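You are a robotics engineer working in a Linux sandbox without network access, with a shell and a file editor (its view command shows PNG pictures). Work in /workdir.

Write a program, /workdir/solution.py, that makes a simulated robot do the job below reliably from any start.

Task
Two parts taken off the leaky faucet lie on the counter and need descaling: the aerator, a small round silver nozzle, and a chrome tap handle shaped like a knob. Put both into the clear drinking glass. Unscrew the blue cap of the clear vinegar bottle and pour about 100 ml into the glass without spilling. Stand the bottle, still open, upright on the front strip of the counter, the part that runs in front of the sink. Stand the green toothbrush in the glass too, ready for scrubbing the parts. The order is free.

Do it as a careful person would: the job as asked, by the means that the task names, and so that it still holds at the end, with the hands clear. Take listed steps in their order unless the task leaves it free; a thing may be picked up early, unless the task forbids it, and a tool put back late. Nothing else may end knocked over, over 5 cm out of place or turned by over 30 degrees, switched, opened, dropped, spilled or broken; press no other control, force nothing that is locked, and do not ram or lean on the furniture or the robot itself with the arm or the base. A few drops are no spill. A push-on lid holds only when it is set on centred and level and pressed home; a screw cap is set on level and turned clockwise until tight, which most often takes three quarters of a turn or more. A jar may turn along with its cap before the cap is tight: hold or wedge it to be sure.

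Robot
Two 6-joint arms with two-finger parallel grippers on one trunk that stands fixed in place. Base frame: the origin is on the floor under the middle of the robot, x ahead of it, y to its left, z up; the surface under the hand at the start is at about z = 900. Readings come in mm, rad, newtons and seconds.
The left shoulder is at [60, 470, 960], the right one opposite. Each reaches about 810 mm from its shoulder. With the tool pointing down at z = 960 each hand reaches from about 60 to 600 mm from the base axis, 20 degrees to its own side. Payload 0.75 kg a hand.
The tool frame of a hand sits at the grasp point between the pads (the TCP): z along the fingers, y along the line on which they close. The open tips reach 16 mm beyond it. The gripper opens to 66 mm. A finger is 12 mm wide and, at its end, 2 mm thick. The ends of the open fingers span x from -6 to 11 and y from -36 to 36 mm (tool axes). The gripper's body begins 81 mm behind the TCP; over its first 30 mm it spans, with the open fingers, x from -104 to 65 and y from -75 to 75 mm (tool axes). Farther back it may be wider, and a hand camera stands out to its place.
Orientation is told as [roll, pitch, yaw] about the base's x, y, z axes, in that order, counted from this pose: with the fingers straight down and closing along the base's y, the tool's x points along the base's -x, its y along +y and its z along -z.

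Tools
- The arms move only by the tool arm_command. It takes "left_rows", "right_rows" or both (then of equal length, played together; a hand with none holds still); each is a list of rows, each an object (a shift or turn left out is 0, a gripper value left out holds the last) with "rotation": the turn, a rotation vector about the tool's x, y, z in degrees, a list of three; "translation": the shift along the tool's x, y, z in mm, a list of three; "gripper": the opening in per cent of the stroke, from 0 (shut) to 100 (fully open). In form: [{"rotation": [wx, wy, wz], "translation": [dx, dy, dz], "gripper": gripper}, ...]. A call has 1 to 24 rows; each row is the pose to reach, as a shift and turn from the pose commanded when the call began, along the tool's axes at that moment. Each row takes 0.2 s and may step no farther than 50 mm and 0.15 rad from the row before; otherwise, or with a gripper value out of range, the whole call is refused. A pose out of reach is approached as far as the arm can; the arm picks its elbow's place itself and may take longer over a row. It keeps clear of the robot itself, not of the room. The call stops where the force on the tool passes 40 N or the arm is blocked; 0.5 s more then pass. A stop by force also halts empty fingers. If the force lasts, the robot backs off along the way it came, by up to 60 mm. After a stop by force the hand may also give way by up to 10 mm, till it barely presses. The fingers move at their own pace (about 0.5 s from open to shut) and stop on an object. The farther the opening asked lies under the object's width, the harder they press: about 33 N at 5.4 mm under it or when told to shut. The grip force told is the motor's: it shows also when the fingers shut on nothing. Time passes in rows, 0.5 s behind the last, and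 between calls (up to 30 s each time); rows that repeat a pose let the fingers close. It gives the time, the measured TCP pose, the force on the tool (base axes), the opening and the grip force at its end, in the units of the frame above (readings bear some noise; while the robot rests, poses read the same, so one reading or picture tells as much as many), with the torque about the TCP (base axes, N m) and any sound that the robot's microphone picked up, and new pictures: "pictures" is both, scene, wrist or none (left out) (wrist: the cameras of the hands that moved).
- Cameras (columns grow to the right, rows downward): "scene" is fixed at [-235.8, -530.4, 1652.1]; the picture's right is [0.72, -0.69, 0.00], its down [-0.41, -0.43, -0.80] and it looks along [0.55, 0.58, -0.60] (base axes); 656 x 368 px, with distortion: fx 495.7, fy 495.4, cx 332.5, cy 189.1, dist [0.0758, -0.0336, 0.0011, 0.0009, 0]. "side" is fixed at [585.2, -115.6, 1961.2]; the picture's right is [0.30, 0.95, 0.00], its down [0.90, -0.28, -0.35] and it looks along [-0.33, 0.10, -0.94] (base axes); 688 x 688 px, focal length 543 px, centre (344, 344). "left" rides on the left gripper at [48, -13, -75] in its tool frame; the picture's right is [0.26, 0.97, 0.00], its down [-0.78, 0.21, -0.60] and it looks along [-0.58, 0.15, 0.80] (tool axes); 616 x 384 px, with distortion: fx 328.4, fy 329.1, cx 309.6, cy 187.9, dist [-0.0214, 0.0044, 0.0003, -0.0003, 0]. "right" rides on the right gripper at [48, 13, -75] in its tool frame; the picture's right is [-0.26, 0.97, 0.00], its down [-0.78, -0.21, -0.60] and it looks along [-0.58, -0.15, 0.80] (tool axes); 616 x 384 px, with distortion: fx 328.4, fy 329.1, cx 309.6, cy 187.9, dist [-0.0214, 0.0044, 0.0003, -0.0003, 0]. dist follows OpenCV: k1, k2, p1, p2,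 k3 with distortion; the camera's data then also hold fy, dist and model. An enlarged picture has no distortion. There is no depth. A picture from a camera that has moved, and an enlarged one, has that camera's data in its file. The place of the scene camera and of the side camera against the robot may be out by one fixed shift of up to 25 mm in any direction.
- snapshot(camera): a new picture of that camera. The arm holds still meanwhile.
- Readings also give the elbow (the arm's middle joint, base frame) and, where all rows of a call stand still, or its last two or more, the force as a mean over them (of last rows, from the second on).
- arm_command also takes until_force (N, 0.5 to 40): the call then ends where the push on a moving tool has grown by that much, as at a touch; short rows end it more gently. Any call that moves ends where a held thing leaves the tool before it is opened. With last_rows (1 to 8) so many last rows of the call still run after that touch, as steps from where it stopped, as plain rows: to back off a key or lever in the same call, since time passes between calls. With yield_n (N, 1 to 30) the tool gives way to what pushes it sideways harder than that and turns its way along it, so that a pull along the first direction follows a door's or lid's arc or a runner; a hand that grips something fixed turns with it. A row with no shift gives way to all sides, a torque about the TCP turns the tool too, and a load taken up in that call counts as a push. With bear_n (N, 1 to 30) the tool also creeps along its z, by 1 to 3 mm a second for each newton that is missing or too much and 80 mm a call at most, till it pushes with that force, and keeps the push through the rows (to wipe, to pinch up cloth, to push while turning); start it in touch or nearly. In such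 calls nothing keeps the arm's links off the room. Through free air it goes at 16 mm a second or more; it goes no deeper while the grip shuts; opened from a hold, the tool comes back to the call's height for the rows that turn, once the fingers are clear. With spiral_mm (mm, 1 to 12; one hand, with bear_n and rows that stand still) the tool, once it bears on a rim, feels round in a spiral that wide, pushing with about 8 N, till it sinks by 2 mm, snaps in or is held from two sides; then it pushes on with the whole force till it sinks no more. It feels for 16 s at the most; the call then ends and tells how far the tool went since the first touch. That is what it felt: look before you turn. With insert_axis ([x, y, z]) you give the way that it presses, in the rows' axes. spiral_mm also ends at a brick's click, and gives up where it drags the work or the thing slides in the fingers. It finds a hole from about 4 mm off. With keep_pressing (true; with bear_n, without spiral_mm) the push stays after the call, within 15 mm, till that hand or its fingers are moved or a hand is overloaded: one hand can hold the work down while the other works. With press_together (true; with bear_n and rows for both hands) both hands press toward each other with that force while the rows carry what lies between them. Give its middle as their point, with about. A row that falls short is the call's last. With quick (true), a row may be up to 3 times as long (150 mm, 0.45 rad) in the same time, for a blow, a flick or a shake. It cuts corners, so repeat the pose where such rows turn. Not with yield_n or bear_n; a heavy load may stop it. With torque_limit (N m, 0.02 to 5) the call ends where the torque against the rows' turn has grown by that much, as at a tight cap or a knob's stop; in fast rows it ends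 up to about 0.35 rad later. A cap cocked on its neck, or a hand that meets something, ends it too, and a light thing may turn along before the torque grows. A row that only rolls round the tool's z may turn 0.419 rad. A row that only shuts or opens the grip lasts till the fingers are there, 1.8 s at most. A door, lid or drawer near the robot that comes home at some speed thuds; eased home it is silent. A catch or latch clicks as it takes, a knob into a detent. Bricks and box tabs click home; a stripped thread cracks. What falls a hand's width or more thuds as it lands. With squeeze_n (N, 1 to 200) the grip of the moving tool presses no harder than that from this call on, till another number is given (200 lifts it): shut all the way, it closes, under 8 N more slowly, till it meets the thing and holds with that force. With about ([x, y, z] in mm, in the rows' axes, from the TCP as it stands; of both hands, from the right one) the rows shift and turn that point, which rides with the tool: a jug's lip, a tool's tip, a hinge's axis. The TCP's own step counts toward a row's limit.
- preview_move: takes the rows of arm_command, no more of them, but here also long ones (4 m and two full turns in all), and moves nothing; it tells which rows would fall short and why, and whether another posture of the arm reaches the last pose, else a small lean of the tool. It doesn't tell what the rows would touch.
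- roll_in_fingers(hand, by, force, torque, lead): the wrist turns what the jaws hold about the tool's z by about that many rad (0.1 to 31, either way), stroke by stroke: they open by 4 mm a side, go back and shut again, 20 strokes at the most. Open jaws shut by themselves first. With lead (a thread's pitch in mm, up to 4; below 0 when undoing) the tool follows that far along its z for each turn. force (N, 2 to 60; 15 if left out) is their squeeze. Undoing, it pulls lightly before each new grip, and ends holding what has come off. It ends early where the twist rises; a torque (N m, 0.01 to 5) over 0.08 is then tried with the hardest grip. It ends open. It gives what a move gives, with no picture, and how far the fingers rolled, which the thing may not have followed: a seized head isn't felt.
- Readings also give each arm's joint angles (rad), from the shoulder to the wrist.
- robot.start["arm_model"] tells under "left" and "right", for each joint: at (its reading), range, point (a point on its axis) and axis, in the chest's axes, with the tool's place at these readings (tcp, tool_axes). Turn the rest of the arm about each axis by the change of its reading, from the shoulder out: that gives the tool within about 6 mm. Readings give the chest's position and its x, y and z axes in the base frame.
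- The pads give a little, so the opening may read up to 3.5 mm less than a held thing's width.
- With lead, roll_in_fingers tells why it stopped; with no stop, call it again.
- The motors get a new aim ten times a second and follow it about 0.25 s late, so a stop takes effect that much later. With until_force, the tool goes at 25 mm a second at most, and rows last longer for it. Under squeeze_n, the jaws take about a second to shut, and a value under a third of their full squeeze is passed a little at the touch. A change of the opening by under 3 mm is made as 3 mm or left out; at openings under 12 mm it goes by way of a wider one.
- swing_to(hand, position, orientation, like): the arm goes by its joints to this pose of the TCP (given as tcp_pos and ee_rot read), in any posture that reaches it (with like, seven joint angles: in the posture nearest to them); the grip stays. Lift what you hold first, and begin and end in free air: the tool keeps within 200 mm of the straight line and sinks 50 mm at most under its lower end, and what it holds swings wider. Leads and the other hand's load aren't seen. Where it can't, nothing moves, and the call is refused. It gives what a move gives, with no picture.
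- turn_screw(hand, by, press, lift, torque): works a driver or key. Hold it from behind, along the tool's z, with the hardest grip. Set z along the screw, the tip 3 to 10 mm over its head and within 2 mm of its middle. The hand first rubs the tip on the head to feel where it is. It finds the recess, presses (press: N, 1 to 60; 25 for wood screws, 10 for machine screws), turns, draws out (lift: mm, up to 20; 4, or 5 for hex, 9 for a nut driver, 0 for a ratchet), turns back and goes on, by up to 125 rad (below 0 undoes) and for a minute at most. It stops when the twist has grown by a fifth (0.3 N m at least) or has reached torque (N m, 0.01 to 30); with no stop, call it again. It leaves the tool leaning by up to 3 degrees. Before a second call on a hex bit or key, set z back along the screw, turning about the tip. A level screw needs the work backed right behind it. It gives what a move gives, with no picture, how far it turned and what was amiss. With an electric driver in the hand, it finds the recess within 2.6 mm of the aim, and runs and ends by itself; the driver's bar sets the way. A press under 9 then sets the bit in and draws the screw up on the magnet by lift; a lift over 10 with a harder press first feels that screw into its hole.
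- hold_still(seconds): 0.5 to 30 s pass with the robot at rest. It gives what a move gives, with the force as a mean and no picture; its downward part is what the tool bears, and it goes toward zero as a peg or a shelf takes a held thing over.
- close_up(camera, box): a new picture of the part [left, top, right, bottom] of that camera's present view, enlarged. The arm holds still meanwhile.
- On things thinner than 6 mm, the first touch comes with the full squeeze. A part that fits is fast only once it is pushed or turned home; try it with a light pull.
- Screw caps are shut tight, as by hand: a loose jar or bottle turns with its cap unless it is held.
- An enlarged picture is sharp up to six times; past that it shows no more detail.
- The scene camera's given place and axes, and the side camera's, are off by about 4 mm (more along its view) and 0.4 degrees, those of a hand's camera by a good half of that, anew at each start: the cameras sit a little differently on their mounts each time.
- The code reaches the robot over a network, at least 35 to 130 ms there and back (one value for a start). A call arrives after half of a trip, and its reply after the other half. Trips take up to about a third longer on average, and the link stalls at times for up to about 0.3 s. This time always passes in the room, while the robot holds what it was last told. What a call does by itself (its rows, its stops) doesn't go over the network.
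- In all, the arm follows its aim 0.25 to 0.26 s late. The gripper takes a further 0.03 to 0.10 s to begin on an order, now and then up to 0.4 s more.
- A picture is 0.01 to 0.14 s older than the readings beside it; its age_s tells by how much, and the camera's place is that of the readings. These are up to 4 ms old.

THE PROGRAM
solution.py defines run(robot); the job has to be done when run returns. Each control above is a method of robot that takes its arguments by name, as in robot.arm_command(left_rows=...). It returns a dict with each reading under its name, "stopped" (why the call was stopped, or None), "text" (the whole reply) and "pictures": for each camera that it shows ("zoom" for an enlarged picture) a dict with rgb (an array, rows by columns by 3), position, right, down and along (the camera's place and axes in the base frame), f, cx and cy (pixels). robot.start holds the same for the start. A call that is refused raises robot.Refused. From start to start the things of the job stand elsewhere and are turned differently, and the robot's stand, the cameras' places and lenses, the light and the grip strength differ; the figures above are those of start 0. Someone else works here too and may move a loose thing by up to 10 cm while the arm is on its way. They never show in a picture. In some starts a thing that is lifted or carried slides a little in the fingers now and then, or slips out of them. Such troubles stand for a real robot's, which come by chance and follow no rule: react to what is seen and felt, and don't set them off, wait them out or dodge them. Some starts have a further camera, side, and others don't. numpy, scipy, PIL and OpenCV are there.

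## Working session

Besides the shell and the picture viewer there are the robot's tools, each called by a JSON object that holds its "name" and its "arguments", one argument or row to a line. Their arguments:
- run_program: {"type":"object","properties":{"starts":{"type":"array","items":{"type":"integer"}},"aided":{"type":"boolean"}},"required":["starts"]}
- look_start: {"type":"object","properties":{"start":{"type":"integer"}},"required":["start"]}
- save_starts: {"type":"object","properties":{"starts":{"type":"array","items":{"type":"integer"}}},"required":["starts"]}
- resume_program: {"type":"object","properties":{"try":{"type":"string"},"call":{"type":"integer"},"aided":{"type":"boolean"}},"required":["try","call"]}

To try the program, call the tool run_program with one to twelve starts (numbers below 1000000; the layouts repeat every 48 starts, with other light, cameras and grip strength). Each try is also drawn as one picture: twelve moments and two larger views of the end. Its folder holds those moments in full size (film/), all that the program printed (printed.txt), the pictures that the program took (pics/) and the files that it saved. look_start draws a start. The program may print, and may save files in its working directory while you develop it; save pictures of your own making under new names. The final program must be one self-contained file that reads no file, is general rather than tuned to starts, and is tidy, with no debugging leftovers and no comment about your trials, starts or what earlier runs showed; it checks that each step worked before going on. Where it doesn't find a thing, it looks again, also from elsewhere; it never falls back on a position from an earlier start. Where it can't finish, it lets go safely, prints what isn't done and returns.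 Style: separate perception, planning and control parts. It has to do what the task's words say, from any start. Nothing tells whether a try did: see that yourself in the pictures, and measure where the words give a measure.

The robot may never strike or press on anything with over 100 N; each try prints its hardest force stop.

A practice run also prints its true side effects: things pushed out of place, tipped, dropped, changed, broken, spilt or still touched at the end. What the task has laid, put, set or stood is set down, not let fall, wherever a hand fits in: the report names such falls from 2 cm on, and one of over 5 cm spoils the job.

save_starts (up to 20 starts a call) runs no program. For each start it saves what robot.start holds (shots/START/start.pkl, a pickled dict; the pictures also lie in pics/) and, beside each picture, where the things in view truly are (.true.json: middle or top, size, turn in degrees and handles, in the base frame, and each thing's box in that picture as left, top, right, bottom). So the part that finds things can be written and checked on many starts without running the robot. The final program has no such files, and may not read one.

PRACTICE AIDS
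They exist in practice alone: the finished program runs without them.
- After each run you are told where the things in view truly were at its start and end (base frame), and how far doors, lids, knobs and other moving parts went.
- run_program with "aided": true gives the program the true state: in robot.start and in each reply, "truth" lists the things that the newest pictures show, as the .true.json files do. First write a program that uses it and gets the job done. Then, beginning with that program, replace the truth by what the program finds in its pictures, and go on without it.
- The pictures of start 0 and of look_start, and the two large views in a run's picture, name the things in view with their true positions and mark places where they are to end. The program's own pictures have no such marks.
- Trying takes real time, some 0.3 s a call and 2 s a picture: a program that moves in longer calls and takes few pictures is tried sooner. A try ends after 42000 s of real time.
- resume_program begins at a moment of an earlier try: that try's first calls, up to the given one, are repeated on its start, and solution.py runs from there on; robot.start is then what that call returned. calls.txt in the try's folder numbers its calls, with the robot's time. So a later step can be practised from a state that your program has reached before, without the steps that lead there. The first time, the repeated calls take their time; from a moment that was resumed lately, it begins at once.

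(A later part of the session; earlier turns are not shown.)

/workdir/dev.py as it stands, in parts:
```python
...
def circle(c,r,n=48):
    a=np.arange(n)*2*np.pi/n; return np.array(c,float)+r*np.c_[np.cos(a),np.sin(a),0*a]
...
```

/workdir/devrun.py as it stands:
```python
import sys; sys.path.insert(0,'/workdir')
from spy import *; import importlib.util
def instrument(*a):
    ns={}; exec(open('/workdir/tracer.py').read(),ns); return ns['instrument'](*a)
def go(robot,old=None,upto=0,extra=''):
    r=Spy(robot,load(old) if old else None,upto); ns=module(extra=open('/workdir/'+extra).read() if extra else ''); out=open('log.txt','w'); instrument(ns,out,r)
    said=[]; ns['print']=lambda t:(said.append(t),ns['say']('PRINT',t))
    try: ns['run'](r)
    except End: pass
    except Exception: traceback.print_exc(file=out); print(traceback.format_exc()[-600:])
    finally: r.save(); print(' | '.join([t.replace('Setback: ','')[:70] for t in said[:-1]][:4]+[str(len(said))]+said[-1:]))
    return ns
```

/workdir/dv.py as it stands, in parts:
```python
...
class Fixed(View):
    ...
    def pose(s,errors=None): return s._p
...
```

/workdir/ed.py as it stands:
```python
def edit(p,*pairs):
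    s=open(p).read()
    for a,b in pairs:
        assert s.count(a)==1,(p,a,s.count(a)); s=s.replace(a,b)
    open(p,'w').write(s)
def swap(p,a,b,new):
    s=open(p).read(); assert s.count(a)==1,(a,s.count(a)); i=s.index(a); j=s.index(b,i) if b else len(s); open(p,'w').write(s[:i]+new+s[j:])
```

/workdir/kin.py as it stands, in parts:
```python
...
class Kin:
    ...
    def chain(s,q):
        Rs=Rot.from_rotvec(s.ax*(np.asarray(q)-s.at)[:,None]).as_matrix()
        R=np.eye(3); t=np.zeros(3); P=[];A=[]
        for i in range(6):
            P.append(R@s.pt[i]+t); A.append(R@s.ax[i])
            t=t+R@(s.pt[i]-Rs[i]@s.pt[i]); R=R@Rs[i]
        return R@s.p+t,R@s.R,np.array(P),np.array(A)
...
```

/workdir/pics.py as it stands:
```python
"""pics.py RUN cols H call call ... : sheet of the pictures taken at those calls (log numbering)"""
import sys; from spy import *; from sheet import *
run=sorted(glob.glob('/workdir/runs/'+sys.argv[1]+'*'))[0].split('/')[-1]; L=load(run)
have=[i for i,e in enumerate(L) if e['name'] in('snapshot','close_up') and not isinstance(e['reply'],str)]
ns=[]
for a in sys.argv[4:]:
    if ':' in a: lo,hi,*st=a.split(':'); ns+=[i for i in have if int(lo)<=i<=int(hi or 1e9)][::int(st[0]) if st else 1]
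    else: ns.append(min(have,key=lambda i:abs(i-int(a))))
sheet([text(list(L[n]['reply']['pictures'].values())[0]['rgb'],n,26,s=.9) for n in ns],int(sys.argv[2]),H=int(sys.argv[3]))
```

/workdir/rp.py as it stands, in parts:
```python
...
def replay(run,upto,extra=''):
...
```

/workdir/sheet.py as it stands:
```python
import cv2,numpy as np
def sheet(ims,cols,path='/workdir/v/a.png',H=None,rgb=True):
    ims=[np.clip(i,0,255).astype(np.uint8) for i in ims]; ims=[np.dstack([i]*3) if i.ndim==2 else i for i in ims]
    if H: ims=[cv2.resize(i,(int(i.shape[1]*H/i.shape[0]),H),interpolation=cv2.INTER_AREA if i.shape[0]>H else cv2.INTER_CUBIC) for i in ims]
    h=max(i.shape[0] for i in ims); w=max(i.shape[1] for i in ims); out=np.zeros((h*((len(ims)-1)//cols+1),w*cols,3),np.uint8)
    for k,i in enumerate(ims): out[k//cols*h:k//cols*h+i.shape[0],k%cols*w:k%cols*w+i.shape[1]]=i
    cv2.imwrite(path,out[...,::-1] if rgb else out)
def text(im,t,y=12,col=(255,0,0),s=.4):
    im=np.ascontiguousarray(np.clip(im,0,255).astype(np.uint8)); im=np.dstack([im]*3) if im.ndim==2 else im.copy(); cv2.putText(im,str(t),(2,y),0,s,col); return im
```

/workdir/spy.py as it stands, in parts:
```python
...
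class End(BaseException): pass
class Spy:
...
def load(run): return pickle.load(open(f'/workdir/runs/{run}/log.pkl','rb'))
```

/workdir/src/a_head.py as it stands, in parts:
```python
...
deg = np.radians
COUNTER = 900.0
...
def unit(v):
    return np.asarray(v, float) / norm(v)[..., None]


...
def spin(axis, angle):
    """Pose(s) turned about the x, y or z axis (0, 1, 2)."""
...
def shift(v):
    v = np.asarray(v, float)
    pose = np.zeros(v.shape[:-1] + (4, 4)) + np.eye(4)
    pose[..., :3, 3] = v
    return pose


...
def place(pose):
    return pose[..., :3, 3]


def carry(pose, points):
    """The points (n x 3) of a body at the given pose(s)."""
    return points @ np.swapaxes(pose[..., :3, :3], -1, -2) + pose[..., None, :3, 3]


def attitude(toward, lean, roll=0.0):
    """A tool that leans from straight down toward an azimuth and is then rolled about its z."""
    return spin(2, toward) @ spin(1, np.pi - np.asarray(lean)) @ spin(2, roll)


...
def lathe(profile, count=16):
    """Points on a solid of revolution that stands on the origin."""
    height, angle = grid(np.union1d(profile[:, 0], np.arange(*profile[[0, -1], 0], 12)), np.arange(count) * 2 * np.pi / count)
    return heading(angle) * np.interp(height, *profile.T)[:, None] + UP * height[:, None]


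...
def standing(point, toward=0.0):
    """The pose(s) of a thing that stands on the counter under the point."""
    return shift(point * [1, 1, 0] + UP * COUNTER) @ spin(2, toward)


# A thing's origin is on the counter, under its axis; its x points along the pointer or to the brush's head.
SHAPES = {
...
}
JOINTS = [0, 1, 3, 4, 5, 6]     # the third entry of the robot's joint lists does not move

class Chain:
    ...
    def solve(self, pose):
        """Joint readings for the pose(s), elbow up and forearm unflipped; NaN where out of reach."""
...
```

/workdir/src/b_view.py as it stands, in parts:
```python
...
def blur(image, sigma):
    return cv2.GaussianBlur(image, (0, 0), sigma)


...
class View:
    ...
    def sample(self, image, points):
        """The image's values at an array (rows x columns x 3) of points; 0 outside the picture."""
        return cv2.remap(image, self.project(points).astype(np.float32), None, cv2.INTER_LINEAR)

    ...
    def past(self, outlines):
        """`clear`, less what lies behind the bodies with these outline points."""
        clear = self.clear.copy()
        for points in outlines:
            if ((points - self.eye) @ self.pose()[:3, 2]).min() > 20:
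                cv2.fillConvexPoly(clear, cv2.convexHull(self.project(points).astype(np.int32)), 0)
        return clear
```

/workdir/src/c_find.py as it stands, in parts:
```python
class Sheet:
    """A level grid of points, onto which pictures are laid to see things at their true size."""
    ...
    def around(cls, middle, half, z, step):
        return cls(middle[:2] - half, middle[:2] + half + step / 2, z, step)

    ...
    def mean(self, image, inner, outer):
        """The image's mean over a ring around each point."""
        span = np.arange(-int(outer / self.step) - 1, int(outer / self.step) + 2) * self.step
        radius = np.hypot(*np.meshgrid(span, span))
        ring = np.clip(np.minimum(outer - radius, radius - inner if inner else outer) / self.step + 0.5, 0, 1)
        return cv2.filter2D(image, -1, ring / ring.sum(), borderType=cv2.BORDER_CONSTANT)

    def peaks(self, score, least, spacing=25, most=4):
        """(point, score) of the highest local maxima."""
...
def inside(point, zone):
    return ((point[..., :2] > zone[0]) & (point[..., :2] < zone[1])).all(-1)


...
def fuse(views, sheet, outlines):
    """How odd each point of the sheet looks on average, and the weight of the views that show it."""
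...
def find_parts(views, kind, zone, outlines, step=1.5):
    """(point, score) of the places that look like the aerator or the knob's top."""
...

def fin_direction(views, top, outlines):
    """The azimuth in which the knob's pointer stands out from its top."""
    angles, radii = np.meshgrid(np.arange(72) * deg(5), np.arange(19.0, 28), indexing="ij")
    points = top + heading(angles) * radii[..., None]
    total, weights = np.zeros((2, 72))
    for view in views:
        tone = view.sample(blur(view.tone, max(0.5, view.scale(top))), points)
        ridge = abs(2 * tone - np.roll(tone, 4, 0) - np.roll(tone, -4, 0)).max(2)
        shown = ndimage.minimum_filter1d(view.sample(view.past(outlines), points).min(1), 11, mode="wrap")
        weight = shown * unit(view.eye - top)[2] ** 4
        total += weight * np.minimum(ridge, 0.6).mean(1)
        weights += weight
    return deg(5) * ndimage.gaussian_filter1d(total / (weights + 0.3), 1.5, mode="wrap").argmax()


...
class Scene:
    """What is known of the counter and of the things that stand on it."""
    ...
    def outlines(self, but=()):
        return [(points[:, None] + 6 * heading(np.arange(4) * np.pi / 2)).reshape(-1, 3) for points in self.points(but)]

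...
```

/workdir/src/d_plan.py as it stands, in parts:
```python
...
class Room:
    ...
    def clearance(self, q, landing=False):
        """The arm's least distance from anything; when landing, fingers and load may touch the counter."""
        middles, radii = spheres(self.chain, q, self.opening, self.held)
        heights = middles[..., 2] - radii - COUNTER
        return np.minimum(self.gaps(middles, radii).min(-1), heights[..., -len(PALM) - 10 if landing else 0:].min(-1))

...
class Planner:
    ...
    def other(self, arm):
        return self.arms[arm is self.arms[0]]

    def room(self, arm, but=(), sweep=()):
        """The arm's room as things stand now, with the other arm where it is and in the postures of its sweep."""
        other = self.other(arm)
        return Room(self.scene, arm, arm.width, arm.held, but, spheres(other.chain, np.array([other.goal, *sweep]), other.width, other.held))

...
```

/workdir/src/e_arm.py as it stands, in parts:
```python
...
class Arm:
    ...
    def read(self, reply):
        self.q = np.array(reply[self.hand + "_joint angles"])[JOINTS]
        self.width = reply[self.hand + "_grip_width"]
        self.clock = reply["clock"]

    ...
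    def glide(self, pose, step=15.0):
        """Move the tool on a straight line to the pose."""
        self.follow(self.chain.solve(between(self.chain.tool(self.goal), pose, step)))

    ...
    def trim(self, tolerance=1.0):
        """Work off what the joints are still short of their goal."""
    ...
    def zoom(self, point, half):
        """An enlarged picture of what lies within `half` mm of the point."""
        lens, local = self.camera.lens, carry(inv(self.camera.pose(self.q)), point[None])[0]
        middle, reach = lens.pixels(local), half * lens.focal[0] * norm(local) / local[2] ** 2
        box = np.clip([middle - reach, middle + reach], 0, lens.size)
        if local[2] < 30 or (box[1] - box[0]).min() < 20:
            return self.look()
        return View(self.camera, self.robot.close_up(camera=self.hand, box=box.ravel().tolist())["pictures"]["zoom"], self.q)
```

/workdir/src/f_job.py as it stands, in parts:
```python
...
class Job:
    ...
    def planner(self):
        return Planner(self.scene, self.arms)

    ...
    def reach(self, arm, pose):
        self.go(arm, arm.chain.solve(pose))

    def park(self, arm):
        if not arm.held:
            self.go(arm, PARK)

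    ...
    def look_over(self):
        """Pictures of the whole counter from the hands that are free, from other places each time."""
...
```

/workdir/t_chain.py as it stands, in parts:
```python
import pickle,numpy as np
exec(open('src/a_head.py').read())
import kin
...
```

```bash
cd /workdir && sed -n '/#216 drop aerator/,/#250 drop/p' runs/035_start36/log.txt | cut -c1-120 | tail -28; python - <<'E'
from spy import *
L=load('035_start36')
for i in range(240,248):
    r=L[i]['reply']; print(i,L[i]['name'],r['right_tcp_pos'],r['right_grip_width'],r['right_gripper_force'],r.get('stopped'),[ (k,r[k]) for k in r if 'sound' in k or 'hear' in k])
E
python pics.py 035_start36 3 300 225 230 257
```

```text
  #216 take aerator
   #217 grip R 46 ->  t=264 miss [0.9, 0.4, -1.8] w=45.8
   #219 swing R q[58, -45, 148, 0, -14, 6] ->  t=267 miss [-0.9, -0.1, 0.2] w=45.8
   #221 swing R q[39, 8, 92, 9, 71, -34] ->  t=271 miss [-0.0, -0.2, -1.0] w=45.8
   #224 trim R ->  t=274 miss [-0.3, -1.0, 0.4] w=45.8
   #225 refine aerator -> True P[384, -158, 900] yaw 0
   #226 follow R arr ->  t=275 miss [-1.1, 1.9, 0.1] w=45.8
   #229 trim R ->  t=278 miss [-0.1, 0.6, 1.3] w=45.8
   #230 refine aerator -> True P[384, -158, 900] yaw 0
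   #231 follow R arr ->  t=279 miss [0.7, -0.6, 1.3] w=45.8
   #234 trim R ->  t=282 miss [-0.2, -0.1, 0.1] w=45.8
   #235 follow R arr ->  t=283 miss [-0.2, 1.2, 0.4] w=45.8
   #238 trim R ->  t=286 miss [0.9, 1.5, 1.4] w=45.8
    #239 follow R arr ->  t=287 miss [1.3, 0.1, 0.5] w=45.8
    #240 follow R arr ->  t=288 miss [0.5, 0.5, -0.5] w=45.8
    #241 follow R arr ->  t=288 miss [0.6, 0.0, 2.6] w=45.8
    #242 follow R arr ->  t=289 miss [1.6, 0.7, 6.1] w=46.2
   #242 sink R 45 -> True t=289 miss [1.6, 0.7, 6.1] w=46.2
   #244 grip R 0 ->  t=291 miss [-0.2, -0.3, -0.0] w=0.0
  !! take Setback the right hand has no hold on the aerator
 !! bring Setback the right hand has no hold on the aerator
!! drop Setback the right hand has no hold on the aerator
PRINT Setback: the right hand has no hold on the aerator.
#244 recover 
 #247 grip R 28 ->  t=296 miss [0.0, 0.4, 0.6] w=28.0
 #249 follow R arr ->  t=298 miss [0.9, -0.6, 0.8] w=28.0
 #250 follow R arr ->  t=299 miss [0.6, -0.7, 0.8] w=28.0
#250 drop aerator
240 arm_command [384.3, -154.2, 920.7] 45.8 0.1 None []
241 arm_command [384.6, -154.2, 920.7] 45.8 0.1 None []
242 arm_command [384.9, -154.2, 920.8] 46.2 0.6 None []
243 arm_command [385.0, -154.6, 921.0] 45.8 0.0 None []
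244 arm_command [385.3, -154.7, 921.1] 0.0 23.7 None []
245 hold_still [385.4, -154.5, 921.0] 0.0 23.9 None []
246 hold_still [385.6, -154.4, 921.2] 0.0 24.4 None []
247 arm_command [385.4, -154.0, 921.3] 28.0 0.1 None []
```

View /workdir/v/a.png

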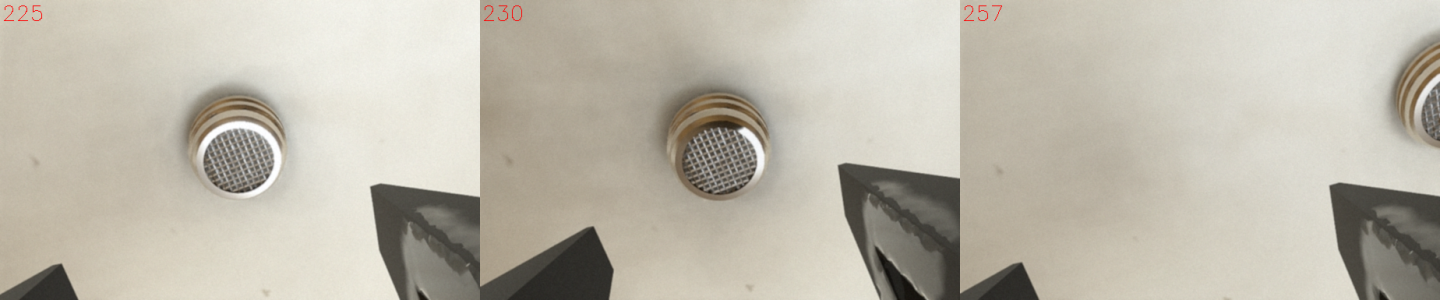

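```bash
cd /workdir && export OMP_NUM_THREADS=1 OPENBLAS_NUM_THREADS=1 && cat > t_lie0.py <<'E'
import json,glob,cv2,numpy as np
from sheet import *
ims=[]
for f in sorted(glob.glob('runs/034_start26/pics/3[3-9]*_[lr]*.json')):
    d=json.load(open(f)); im=cv2.imread(f[:-4]+'png')[...,::-1]
    p=np.array([544,70,916.])-d['position']; x,y,z=p@d['right'],p@d['down'],p@d['along']
    u,v=d['cx']+d['f']*x/z,d['cy']+d['f']*y/z
    if z>0 and 20<u<596 and 20<v<364:
        c=cv2.getRectSubPix(np.ascontiguousarray(im),(100,100),(float(u),float(v))); ims.append(text(cv2.resize(c,(240,240),interpolation=cv2.INTER_CUBIC),f[-14:-5]))
sheet(ims,6)
E
python t_lie0.py
```

```text
(no output)
```

View /workdir/v/a.png

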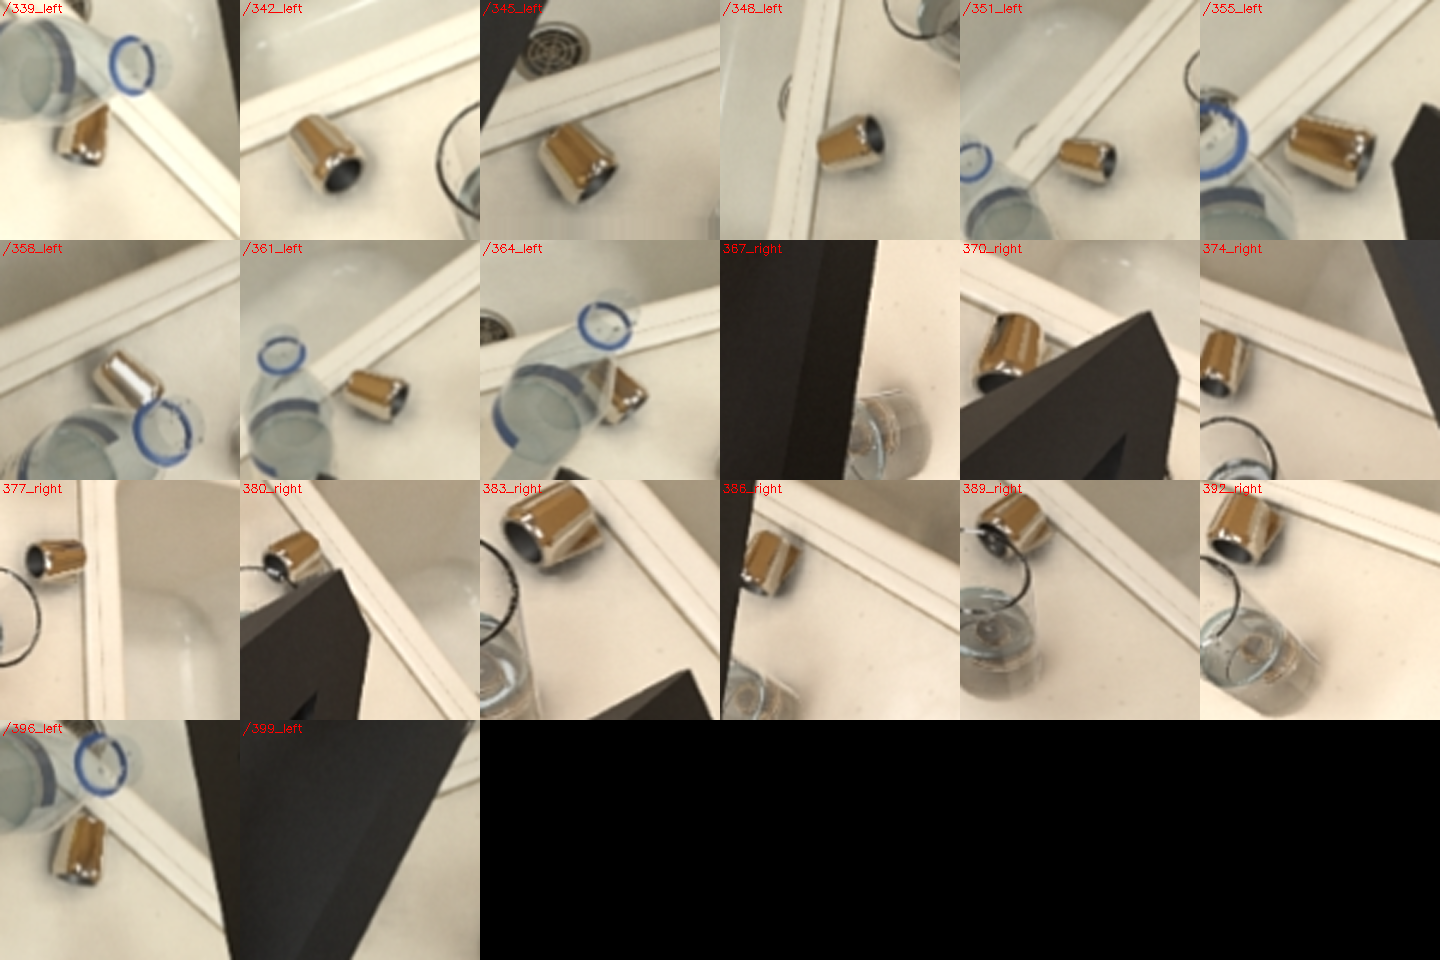

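```bash
cd /workdir && for f in runs/*/log.txt; do grep -H -B40 "PRINT.*\(left the tool\|no hold\)" $f | grep -E "PRINT|take |hand_over|put |uncap" | grep -v '!!' | tail -2 | cut -c6-130 | tr '\n' ' ' | sed 's/log.txt//g; s/  */ /g'; echo; done | grep . | cut -c1-200; ls runs | wc -l; ls runs/*/log.txt | wc -l
```

```text
032_start12/- #381 take toothbrush 032_start12/:PRINT Setback: the left arm stopped: stopped (left hand): the held thing left the tool; the commanded pos 
032_start13/- #528 take toothbrush 032_start13/:PRINT Setback: the left hand has no hold on the toothbrush. 
032_start62/- #352 hand_over L P[327, 174, 1049] 032_start62/:PRINT Setback: the right hand has no hold on the toothbrush. 
032_start8/- #334 take knob 032_start8/:PRINT Setback: the right arm stopped: stopped in row 6 (right hand): the held thing left the tool; the com 
033_start21/- #510 take toothbrush 033_start21/:PRINT Setback: the left hand has no hold on the toothbrush. 
035_start28/- #296 take toothbrush 035_start28/:PRINT Setback: the left arm stopped: stopped in row 5 (left hand): the held thing left the tool; the comm 
035_start36/- #216 take aerator 035_start36/:PRINT Setback: the right hand has no hold on the aerator. 
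98
74
```

```bash
cd /workdir && export OMP_NUM_THREADS=1 OPENBLAS_NUM_THREADS=1 && grep -n "drop knob" -A28 runs/035_start26/log.txt | cut -c1-120 | head -34; python pics.py 035_start28 2 300 266 268
```

```text
235:#259 drop knob
236- #259 bring knob 105
237-  #259 take knob
238-   #261 swing L q[40, -3, 86, 14, 74, -27] ->  t=317 miss [0.0, 1.4, 0.5] w=65.7
239-   #263 swing L q[-20, -20, 60, 35, 95, 145] ->  t=322 miss [-2.3, -1.0, 1.6] w=65.7
240-   #264 grip R 56 ->  t=323 miss [-0.6, -0.5, 5.3] w=56.1
241-   #266 swing R q[49, 5, 92, 4, 37, 4] ->  t=326 miss [1.2, 0.2, 1.7] w=56.1
242-   #268 swing R q[41, 1, 105, 4, 38, 4] ->  t=328 miss [-0.2, -1.8, -1.0] w=56.1
243-   #271 trim R ->  t=331 miss [-0.1, 0.6, 0.7] w=56.1
244-   #272 refine knob -> True P[452, -108, 900] yaw -135
245-   #273 follow R arr ->  t=332 miss [0.1, -1.0, -1.6] w=56.1
246-   #276 trim R ->  t=335 miss [-0.3, -1.0, -2.3] w=56.1
247-   #277 refine knob -> True P[452, -108, 900] yaw -135
248-   #278 follow R arr ->  t=337 miss [0.8, -0.6, 0.7] w=56.1
249-   #279 trim R ->  t=338 miss [0.6, -0.0, -0.3] w=56.1
250-   #280 follow R arr ->  t=340 miss [-1.2, 0.1, -0.3] w=56.1
251-   #281 grip R 0 ->  t=341 miss [-1.5, 2.1, -0.6] w=33.6
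252-   #282 follow R arr ->  t=342 miss [-0.2, -0.9, -1.5] w=33.6
253-   #283 follow R arr ->  t=343 miss [-0.6, 0.8, -1.6] w=33.6
254-   #284 grip L 66 ->  t=344 miss [-5.0, -2.0, 4.7] w=65.7
255-   #286 swing R q[42, 7, 77, 4, 54, 4] ->  t=347 miss [-0.1, -0.4, -0.2] w=33.6
256-   #288 swing R q[49, 17, 70, 4, 47, 4] ->  t=350 miss [-0.4, 1.3, -0.6] w=33.3
257-   #290 swing L q[40, -2, 86, 14, 74, -27] ->  t=354 miss [-0.4, -0.6, -0.6] w=65.7
258-   #292 swing L q[41, 11, 80, 14, 66, -28] ->  t=356 miss [-0.1, -1.5, 0.7] w=65.7
259-   #295 trim L ->  t=360 miss [-0.2, 0.5, 1.1] w=65.7
260-   #296 refine glass -> True P[443, -18, 900] yaw 0
261-  #296 watch R arr 105 -> True 
262- #297 follow R arr ->  t=360 miss [0.4, -0.3, -2.5] w=33.3
263- #300 trim R ->  t=364 miss [1.3, -0.1, 2.6] w=33.3
```

View /workdir/v/a.png

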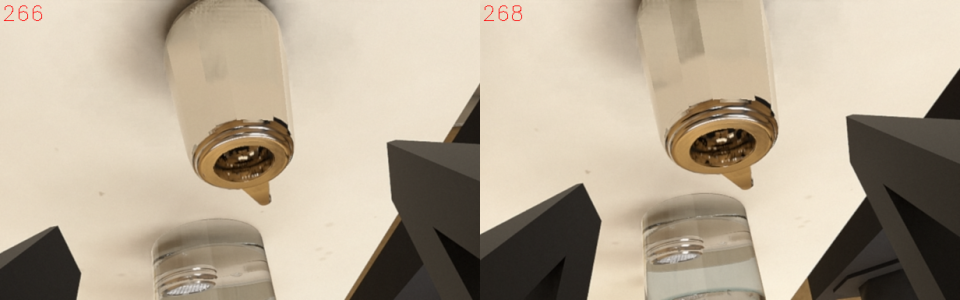

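```bash
cd /workdir && python - <<'E'
from ed import *
edit('devrun.py',("def go(robot,old=None,upto=0,extra=''):\n    r=Spy(robot,load(old) if old else None,upto);","def go(robot,old=None,upto=0,extra='',splice=False):\n    old=load(old) if old else None\n    if splice: old[upto]['reply']=robot.start\n    r=Spy(robot,old,upto);"))
E
cat > x_lie1.py <<'E'

from spy import End
def _search(self, kind):
    for _ in range(2): self.look_over()
    spot=np.array([544,70,917.])
    for arm in self.arms:
        self.park(self.planner.other(arm)); n=0
        for yaw,lean in ((30,35),(30,-35),(210,35),(210,-35),(30,0),(210,0),(30,15),(30,-15)):
            g=shift(spot)@attitude(deg(yaw),deg(lean))@shift(-PAD)
            try:
                self.reach(arm,g@shift((12,0,-85))); arm.trim(); arm.zoom(spot,50); n+=1
                if self.planner.room(arm).clearance(arm.chain.solve(g@shift((0,0,-40))))>8:
                    arm.glide(g@shift((0,0,-40))); arm.trim(); arm.zoom(spot,50); arm.glide(g@shift((12,0,-85)))
            except Setback as e: print(str(e))
    raise End()
Job.search=_search
E
cat > solution.py <<'E'
import sys; sys.path.insert(0,'/workdir')
import devrun
def run(robot): devrun.go(robot,'035_start26',287,'x_lie1.py',True)
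E
```

```text
(no output)
```

{"name": "resume_program", "arguments": {
  "try": "034_start26",
  "call": 293
}}

```text
start 26: the program ran to its end; ended at 1121 s after 625 calls; force stops 0; side effects: none; picture: runs/036_start26/film.png
truly, at the start (base frame, mm): aerator middle [456.0, -256.0, 905.0], turned -82.0 degrees; glass middle [442.0, -16.0, 955.0], turned -175.0 degrees; cold tap handle middle [450.0, -111.0, 924.0], turned -135.0 degrees; vinegar bottle middle [431.0, 152.0, 1009.0], turned 107.0 degrees; counter front strip top [435.0, -50.0, 900.0], turned -90.0 degrees; toothbrush middle [375.0, 401.0, 908.0], turned 97.0 degrees; vinegar bottle cap middle [431.0, 152.0, 1113.0], turned 107.0 degrees; scrubbing brush middle [610.0, 519.0, 942.0], turned -87.0 degrees
truly, at the end (base frame, mm): aerator middle [452.0, -8.0, 921.0], turned -59.0 degrees; glass middle [442.0, -16.0, 955.0], turned -175.0 degrees; cold tap handle middle [544.0, 70.0, 916.0], turned -76.0 degrees; vinegar bottle middle [504.0, 192.0, 1009.0], turned 112.0 degrees; counter front strip top [435.0, -50.0, 900.0], turned -90.0 degrees; toothbrush middle [457.0, -35.0, 1011.0], turned -67.0 degrees
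truly, parts that move: right unit drawer slides from 0 (shut) to 495 (open) mm: 0 at the start, 0 to 0 on the way, 0 at the end; right sink cupboard door turns from 0 (shut) to 100 (open) degrees: 0 at the start, 0 to 0 on the way, 0 at the end; top left unit drawer slides from 0 (shut) to 495 (open) mm: 0 at the start, 0 to 0 on the way, 0 at the end; second left unit drawer slides from 0 (shut) to 495 (open) mm: 0 at the start, 0 to 0 on the way, 0 at the end
The glass holds about 102 ml. | the right arm stopped: stopped (right hand): the held thing left the t | 'x' must be finite, check for nan or inf values. | 'x' must be finite, check for nan or inf values. | 8 | Not done: putting the tap handle into the glass.
```

```bash
cd /workdir && export OMP_NUM_THREADS=1 OPENBLAS_NUM_THREADS=1 && cat > d_lie.py <<'E'
"""d_lie.py RUN extra from to name: cache views of a run for the lying knob"""
import sys,pickle; from rp import *
ns,job,V,L=replay(sys.argv[1],int(sys.argv[4]),open(sys.argv[2]).read() if sys.argv[2]!='-' else '')
print([(c,L[c]['name'][0]) for c in V if c>=int(sys.argv[3]) and L[c]['name']=='close_up'],len(V))
E
python d_lie.py 036 x_lie1.py 287 9999 2>&1 | tail -3; cat dump.py dv.py; grep -n "PRINT" runs/036_start26/log.txt | cut -c1-150
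```

```text
Setback: 'x' must be finite, check for nan or inf values.
Not done: putting the tap handle into the glass.
[(399, 'c'), (507, 'c'), (609, 'c'), (717, 'c'), (825, 'c'), (834, 'c'), (838, 'c'), (867, 'c'), (871, 'c'), (906, 'c')] 235
"""dump.py RUN... : replays and stores the perception calls"""
import sys; from spy import *; import inspect
for name in sys.argv[1:]:
  for run in sorted(glob.glob('/workdir/runs/'+name)):
    run=run.split('/')[-1]; L=load(run); r=Spy(None,L,10**6); ns=module(); out=[]; ns['print']=lambda t:None
    def hook(n):
        f=ns[n]
        def g(view,*a):
            res=f(view,*a)
            out.append(dict(fn=n,call=r.calls,rgb=view.rgb,white=view.camera.white,pose=view.pose(),lens=view.lens.__dict__,args=a,res=res,who=[x.function for x in inspect.stack()[1:5]]))
            return res
        ns[n]=g
    for n in('fit_blue','fit_brush'): hook(n)
    try: ns['run'](r)
    except End: pass
    pickle.dump(out,open(f'/workdir/data/{run}.pkl','wb')); print(run,r.calls,len(L),len(out),flush=True)
from spy import *; from sheet import *
import types
globals().update({k:v for k,v in module().items() if not k.startswith('__')})
class Fixed(View):
    def __init__(s,d):
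        s.rgb=d['rgb']; s._p=d['pose']; s.camera=types.SimpleNamespace(white=d['white']); s.lens=Lens.__new__(Lens); s.lens.__dict__.update(d['lens'])
    def pose(s,errors=None): return s._p
def cases(fn):
    for f in sorted(glob.glob('/workdir/data/*.pkl')):
        for d in pickle.load(open(f,'rb')):
            if d['fn']==fn: yield f.split('/')[-1][:-4].replace('start',''),d
def dots(view,pts,img=None,col=(255,0,0),r=1):
    img=view.rgb.copy() if img is None else img
    for p in view.project(pts): cv2.circle(img,tuple(np.round(p).astype(int).tolist()),r,col,-1)
    return img
172:  PRINT The glass holds about 102 ml.
260:PRINT Setback: the right arm stopped: stopped (right hand): the held thing left the tool; the commanded pose is now the measured one.
309:PRINT Setback: 'x' must be finite, check for nan or inf values.
356:PRINT Setback: 'x' must be finite, check for nan or inf values.
401:PRINT Setback: 'x' must be finite, check for nan or inf values.
448:PRINT Setback: 'x' must be finite, check for nan or inf values.
495:PRINT Setback: 'x' must be finite, check for nan or inf values.
569:PRINT Not done: putting the tap handle into the glass.
```

```bash
cd /workdir && export OMP_NUM_THREADS=1 OPENBLAS_NUM_THREADS=1 && mkdir -p lie && cat > d_lie.py <<'E'
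"""d_lie.py RUN extra from to name: cache views of a run for the lying knob"""
import sys,pickle; from rp import *
ns,job,V,L=replay(sys.argv[1],int(sys.argv[4]),open(sys.argv[2]).read() if sys.argv[2]!='-' else '')
out=[dict(call=c,zoom=L[c]['name']=='close_up',rgb=v.rgb,white=v.camera.white,pose=v.pose(),lens=v.lens.__dict__,things=v.things) for c,v in V.items() if c>=int(sys.argv[3])]
out=[d for i,d in enumerate(out) if d['zoom'] or i<54]
pickle.dump(dict(views=out,edge=job.scene.edge,sink=job.scene.sink,clutter=job.scene.clutter),open('lie/%s.pkl'%sys.argv[5],'wb'))
E
python d_lie.py 036 x_lie1.py 287 826 26 >/dev/null; cat > t_lie1.py <<'E'
from dv import *
D=pickle.load(open('lie/26.pkl','rb')); sc=Scene(); sc.things=D['views'][0]['things']; print({k:place(v) for k,v in sc.things.items()})
far=[Fixed(d) for d in D['views'] if not d['zoom']][:18]; close=[Fixed(d) for d in D['views'] if d['zoom']]
ims=[]
for z in (5,17,30,46):
    sh=Sheet.around(np.array([544,70.]),70,900+z,0.5); odd,w=fuse(far,sh,sc.outlines()); ims.append(text(odd*255,z))
for v in close[:2]: ims+=[v.rgb,np.clip(v.odd*600,0,255)]
sheet(ims,4,H=280)
print(find_parts(far,'knob',np.array([(310,-470),(625,370.)]),sc.outlines()))
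E
python t_lie1.py
```

```text
{'glass': array([443.1, -16.9, 900. ]), 'toothbrush': array([381.5, 366.8, 900. ]), 'cap': array([ 506.3, -467.7,  900. ]), 'bottle': array([500.8, 191.4, 900. ])}
[]
```

View /workdir/v/a.png

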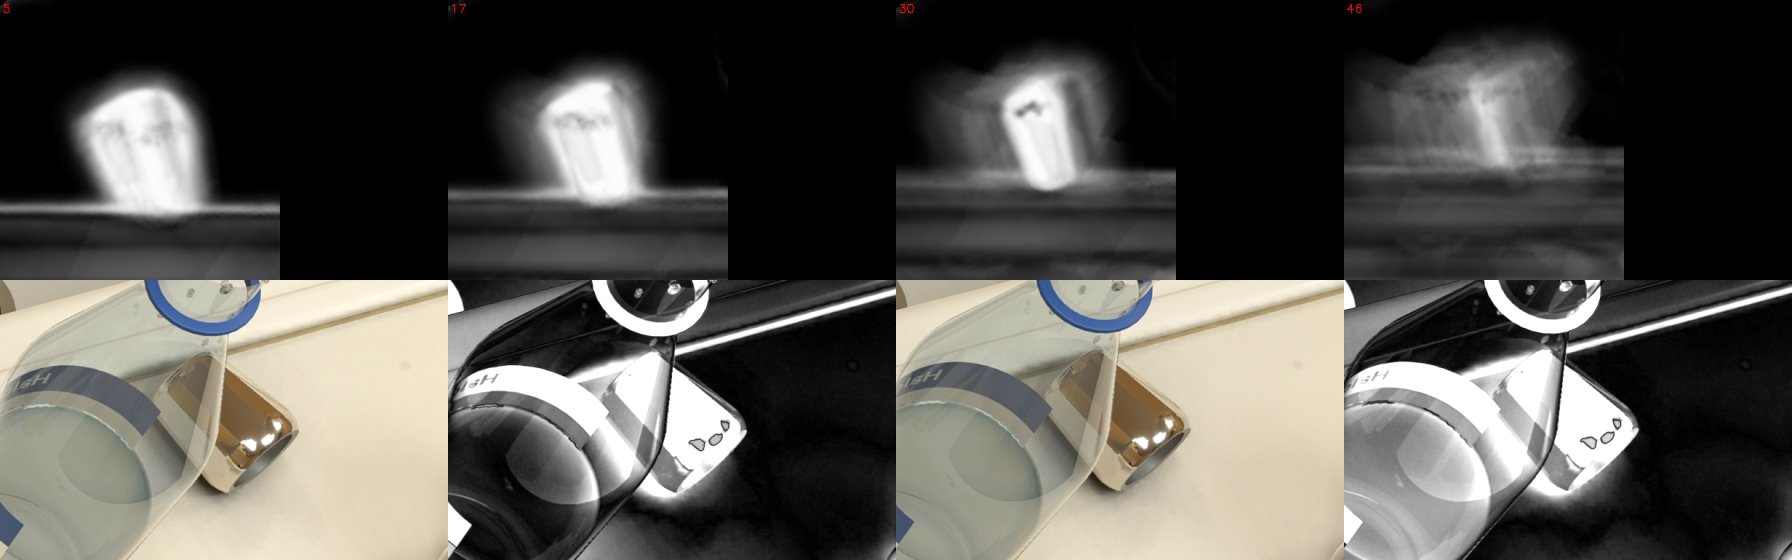

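```bash
cd /workdir && export OMP_NUM_THREADS=1 OPENBLAS_NUM_THREADS=1 && cat sv.py t_plan.py ed.py && python - <<'E'
from ed import *
edit('src/a_head.py',('''JOINTS = [0,''','''LYING = shift((-24, 0, 17)) @ spin(1, np.pi / 2)    # the knob fallen over toward x, from the counter under its middle
JOINTS = [0,'''),
('''# A thing's origin is''','''def lies(pose):
    return pose[2, 2] < 0.5


# A thing's origin is'''))
edit('src/c_find.py',('''def fin_direction(''','''def find_lying(views, zone, outlines, step=1.5):
    """Middle, azimuth and score of what looks most like the knob on its side, whose back mirrors the room."""
    sheet = Sheet(zone[0] - 40, zone[1] + 40, COUNTER + 28, step)
    odd, weights = fuse(views, sheet, outlines)
    shown, span = np.minimum(weights / 0.3, 1), np.arange(-32, 33) * step
    found = [(None, 0.0, 0.0)]
    for angle in deg(np.arange(0, 180, 6)):
        offsets = np.add.outer(span, 1j * span) * np.exp(-1j * angle)
        bar, gap, frame = (np.float32((abs(offsets.real) < 23 + grown) & (abs(offsets.imag) < 10 + grown)) for grown in (0, 5, 15))
        frame = (frame - gap) / (frame - gap).sum()
        around = cv2.filter2D(odd * shown, -1, frame) / np.maximum(cv2.filter2D(shown, -1, frame), 0.3)
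        score = blur(cv2.filter2D(odd, -1, bar / bar.sum()) - 1.3 * around, 1.0)
        found += [(point, angle, value) for point, value in sheet.peaks(score, 0.1) if inside(point, zone)]
    return max(found, key=lambda peak: peak[2])


def socket_darkness(views, knob, outlines):
    """How much the views that face the knob's foot show the dark socket there; below 0 if they show chrome."""
    points = carry(knob, lathe(np.array([(0, 11.0), (0.1, 7.0)])))[None]
    darkness = 0.0
    for view in views:
        frontal = max(-unit(view.eye - place(knob)) @ knob[:3, 2] - 0.25, 0)
        darkness += frontal * (view.sample(view.past(outlines), points) * (0.55 - view.sample(view.grey, points))).mean()
    return darkness


def fin_direction('''))
E
cat > t_lie1.py <<'E'
from dv import *
D=pickle.load(open('lie/26.pkl','rb')); sc=Scene(); sc.things=D['views'][0]['things']
far=[Fixed(d) for d in D['views'] if not d['zoom']]
Z=np.array([(310,-470),(625,370.)])
for vs in (far[:18],far[18:36],far[:9],far[9:18]):
    t=time.time(); p,a,s=find_lying(vs,Z,sc.outlines()); print(p,np.degrees(a),round(s,2),[round(socket_darkness(vs,standing(p,a+k)@LYING,sc.outlines()),2) for k in (0,np.pi)],round(time.time()-t,1))
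E
python t_lie1.py
```

```text
from spy import *; from sheet import *
import types
globals().update({k:v for k,v in module().items() if not k.startswith('__')})
LAY=pickle.load(open('/workdir/layouts.pkl','rb'))
STARTS=[7,23,32,35,41,53]; RUN="023"
NAMES={'cap':'vinegar bottle','bottle':'vinegar bottle','glass':'glass','aerator':'aerator','knob':'cold tap handle','toothbrush':'toothbrush'}
def truth(s,n): return np.array(LAY[s%48][NAMES[n]]['centre'])
def views(run):
    L=load(run); r=types.SimpleNamespace(start=L[0]['reply']); arms={h:Arm(r,h) for h in('left','right')}; V=[]
    for e in L[1:]:
        if isinstance(e['reply'],str): continue
        if 'clock' in e['reply'] and 'left_joint angles' in e['reply'] and e['name'] not in('snapshot','close_up'):
            for a in arms.values(): a.read(e['reply'])
        if e['name'] in('snapshot','close_up') and e['args']['camera'] in arms:
            a=arms[e['args']['camera']]; V.append(View(a.camera,list(e['reply']['pictures'].values())[0],a.q)); V[-1].hand=a.hand; V[-1].clock=e['reply'].get('clock',a.clock); V[-1].width=a.width
    return arms,V
def calibrated(run):
    import os
    arms,V=views(run); cams=[a.camera for a in arms.values()]
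    for c in cams:
        px=np.concatenate([v.rgb[::4,::4].reshape(-1,3) for v in V if v.camera is c]); g=px.sum(1); c.white=np.median(px[g>=np.percentile(g,75)],0)
    f=f'/workdir/runs/{run}/cal.pkl'
    if not os.path.exists(f):
        tips=[fingertips([v for v in V if v.camera is c]) for c in cams]; S={k:sightings(V,k) for k in('bottle','glass','toothbrush')}
        for tol in(45,8): calibrate(cams,tips,[(*agree(S[k],LEVEL[k],tol),.3) for k in S])
        pickle.dump([(c.chain.error,c.skew) for c in cams],open(f,'wb'))
    for c,e in zip(cams,pickle.load(open(f,'rb'))): c.chain.error,c.skew=e
    return arms,V
def learned(run):
    """arms, views (with .call), scene after the survey"""
    import os
    arms,V=views(run); f=f'/workdir/runs/{run}/learn.pkl'; cams=[a.camera for a in arms.values()]; sc=Scene()
    calls=[i for i,e in enumerate(load(run)) if e['name'] in('snapshot','close_up') and not isinstance(e['reply'],str) and e['args']['camera'] in arms]
    for v,c in zip(V,calls): v.call=c
    if not os.path.exists(f):
        sc.learn(cams,V[:18]); pickle.dump(([(c.chain.error,c.skew,c.white) for c in cams],sc.__dict__),open(f,'wb'))
    cal,sc.__dict__=pickle.load(open(f,'rb'))
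    for c,e in zip(cams,cal): c.chain.error,c.skew,c.white=e
    return arms,{v.call:v for v in V},sc
from sv import *
import time,sys
ST=pickle.load(open('/workdir/shots/0/start.pkl','rb'))
def scene_of(s):
    L=LAY[s%48]; sc=Scene(); top=L.get('counter front strip',{'top':[435,-50]})['top']; sc.edge=top[0]-140; sc.sink=top[1]
    for k in THINGS:
        t=L[NAMES[k]]; c=np.array(t['centre']); yaw=deg(t['yaw'])
        if k=='toothbrush': c=c-37*heading(yaw)
        if k=='knob': c=c-4*heading(yaw)
        sc.things[k]=standing(c,yaw)
    if 'scrubbing brush' in L:
        t=L['scrubbing brush']; sc.clutter=carry(standing(np.array(t['centre']),deg(t['yaw'])),np.stack(grid(np.arange(-90,91,10.),np.arange(-40,41,10.),np.arange(5,90,10.)),-1))
    return sc
def perturb(sc,s):
    rng=np.random.default_rng(s); k=THINGS[rng.integers(5)]
    for _ in range(200):
        T=shift(heading(rng.uniform(0,7))*rng.uniform(40,100))@sc.things[k]; p=carry(T,SHAPES[k])
        if cKDTree(np.vstack([sc.clutter,*sc.points([k])])[:,:2]).query(p[:,:2])[0].min()>30 and p[:,0].min()>sc.edge+5 and p[:,0].max()<sc.edge+275: sc.things[k]=T; print(end=''); sc.moved=k; return
def d(p): 
    return 'az%.0f lean%.0f'%(np.degrees(facing(p)),np.degrees(np.arctan2(-p[2,0],-p[2,2])))
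if __name__=='__main__':
  for s in (map(int,sys.argv[1:]) if sys.argv[1:] else range(48)):
    sc=scene_of(s)
    if s>=48: perturb(sc,s)
    r=types.SimpleNamespace(start=ST); arms=[Arm(r,h) for h in('left','right')]; P=Planner(sc,arms); out=[]; t=time.time()
    for a in arms: a.goal=a.q=PARK
    for kind in('bottle','aerator','knob','toothbrush'):
        try:
            for i in range(3):
                P=Planner(sc,arms); ch=P.grasp(kind)
                if ch.pose is None:
                    b=P.blocker(kind); out.append('BLOCK:%s'%b)
                    if b:
                        a2,p2,h2=need(P.grasp(b),'take '+b); del sc.things[b]; sc.things[b]=need(Planner(sc,arms).rest(a2,h2),'rest')@h2.pose; P=Planner(sc,arms); ch=P.grasp(kind)
                arm,pose,held=need(ch,'take '+kind); o=P.use(arm,held); p=P.pass_on(arm,held) if o.merit<-15 else NO_OPTION
                if p.merit<=o.merit: break
                out.append('PASS%.0f'%p.merit+arm.hand[0]+'n'*int(by_neck(held)))
                if kind=='toothbrush': out.append('%s g%.0f'%(place(p.pose).round(),P.grasps(arm,kind,sc.things[kind])[2].max())); arm=P.other(arm); pose=receiving(arm,p.pose@held.pose); held=RECEIVED; o=P.use(arm,held); break
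                sc.things[kind]=p.pose@held.pose
            m=P.grasps(arm,kind,sc.things[kind]); m=m[2][np.argmin(abs(m[0]-pose).sum((1,2)))]
            sp=lambda T:norm(place(arm.chain.frames(arm.chain.solve(T))[2])-arm.chain.shoulder).max(); W=pouring(sc.things['glass'],held,*o.pose,POUR_TILTS) if kind=='bottle' else insertion(held,o.pose); out.append(f'{kind[:2]}:{arm.hand[0]} {m:.0f}/{o.merit:.0f} s{sp(approach(held,pose)):.0f}/{sp(W):.0f}'+(' r%.0f/%.0f'%(norm((place(pose)-arm.chain.shoulder)[:2]),norm((place(W)-arm.chain.shoulder)[:,:2]).max()) if kind=='bottle' else ''))
            del sc.things[kind]
            if 1:
                way=pouring(sc.things['glass'],held,*o.pose,POUR_TILTS) if kind=='bottle' else np.array([insertion(held,o.pose)[0],*between(*insertion(held,o.pose),45)])
                qs=arm.chain.solve(way); arm.held=held; arm.goal=qs[0]; w=P.other(arm); arm.width=WIDTH[kind][1]
                try:
                    q=P.viewpoint(w,{'bottle':105,'toothbrush':135}.get(kind,105),qs); P.route(w,q); e=place(w.camera.pose(q))-place(sc.things['glass'])-UP*105
                    hh={'toothbrush':135}.get(kind,105); out.append('V%.0f/%.0f/%.0f'%(norm(e),np.degrees(wrap(azimuth(-e)-facing(way[0]))),100*shown(w.camera.lens,w.chain.tool(q)[None],place(sc.things['glass'])+lathe(np.array([(15,31.),(hh,36.),(hh+90,15.)]),8))[0]))
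                except Setback as e: out.append('NOVIEW '+str(e))
                arm.held=None; arm.goal=PARK; arm.width=66
            if kind=='bottle':
                sc.capped=False; P.station(arm,held).merit>-50 or out.append('NOSTATION'); c=Held('cap',shift((0,0,18))@spin(1,np.pi)); o=P.rest(P.other(arm),c); sc.things['cap']=o.pose@c.pose
                o=P.rest(arm,held); sc.things['bottle']=o.pose@held.pose; out.append('rest%.0f@%.0f'%(o.merit,place(sc.things['bottle'])[1]-sc.sink))
            elif 0: out.append('z%.0f l%.0f'%(carry(o.pose@held.pose,SHAPES[kind])[:,2].min(),np.degrees(np.arccos(-o.pose[2,2]))))
        except Setback as e: out.append('FAIL '+str(e))
    print(s,getattr(sc,'moved',''),'%.0fs'%(time.time()-t),*out,flush=True)
def edit(p,*pairs):
    s=open(p).read()
    for a,b in pairs:
        assert s.count(a)==1,(p,a,s.count(a)); s=s.replace(a,b)
    open(p,'w').write(s)
def swap(p,a,b,new):
    s=open(p).read(); assert s.count(a)==1,(a,s.count(a)); i=s.index(a); j=s.index(b,i) if b else len(s); open(p,'w').write(s[:i]+new+s[j:])
[539.8  72.  928. ] 12.000000000000002 0.43 [np.float64(0.06), np.float32(0.0)] 2.3
[541.3  71.8 928. ] 12.000000000000002 0.43 [np.float64(0.17), np.float32(0.0)] 2.3
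[523.4  76.  928. ] 114.00000000000001 0.47 [np.float32(0.0), np.float64(-0.25)] 1.0
[537.4  72.2 928. ] 12.000000000000002 0.42 [np.float64(-0.04), np.float32(0.0)] 1.1
```

```bash
cd /workdir && export OMP_NUM_THREADS=1 OPENBLAS_NUM_THREADS=1 && cat > t_lie2.py <<'E'
from dv import *
D=pickle.load(open('lie/26.pkl','rb')); sc=Scene(); sc.things=D['views'][0]['things']
far=[Fixed(d) for d in D['views'] if not d['zoom']][:18]
K=standing(np.array([540,72,0.]),deg(12))@LYING
ims=[]
for v in far:
    fr=-unit(v.eye-place(K))@K[:3,2]
    if fr<.3: continue
    a,b=np.meshgrid(np.arange(-30,30,.4),np.arange(-30,30,.4),indexing='ij'); P=carry(K,np.dstack([a,b,0*a]))
    im=v.sample(v.rgb,P); cv2.circle(im,(75,75),27,(0,255,0)); ims.append(text(im,'%.2f g%.2f c%.1f'%(fr,v.sample(v.grey,P)[60:90,60:90].mean(),v.sample(v.past(sc.outlines()),P)[60:90,60:90].mean())))
sheet(ims,8,H=170)
E
python t_lie2.py
```

```text
(no output)
```

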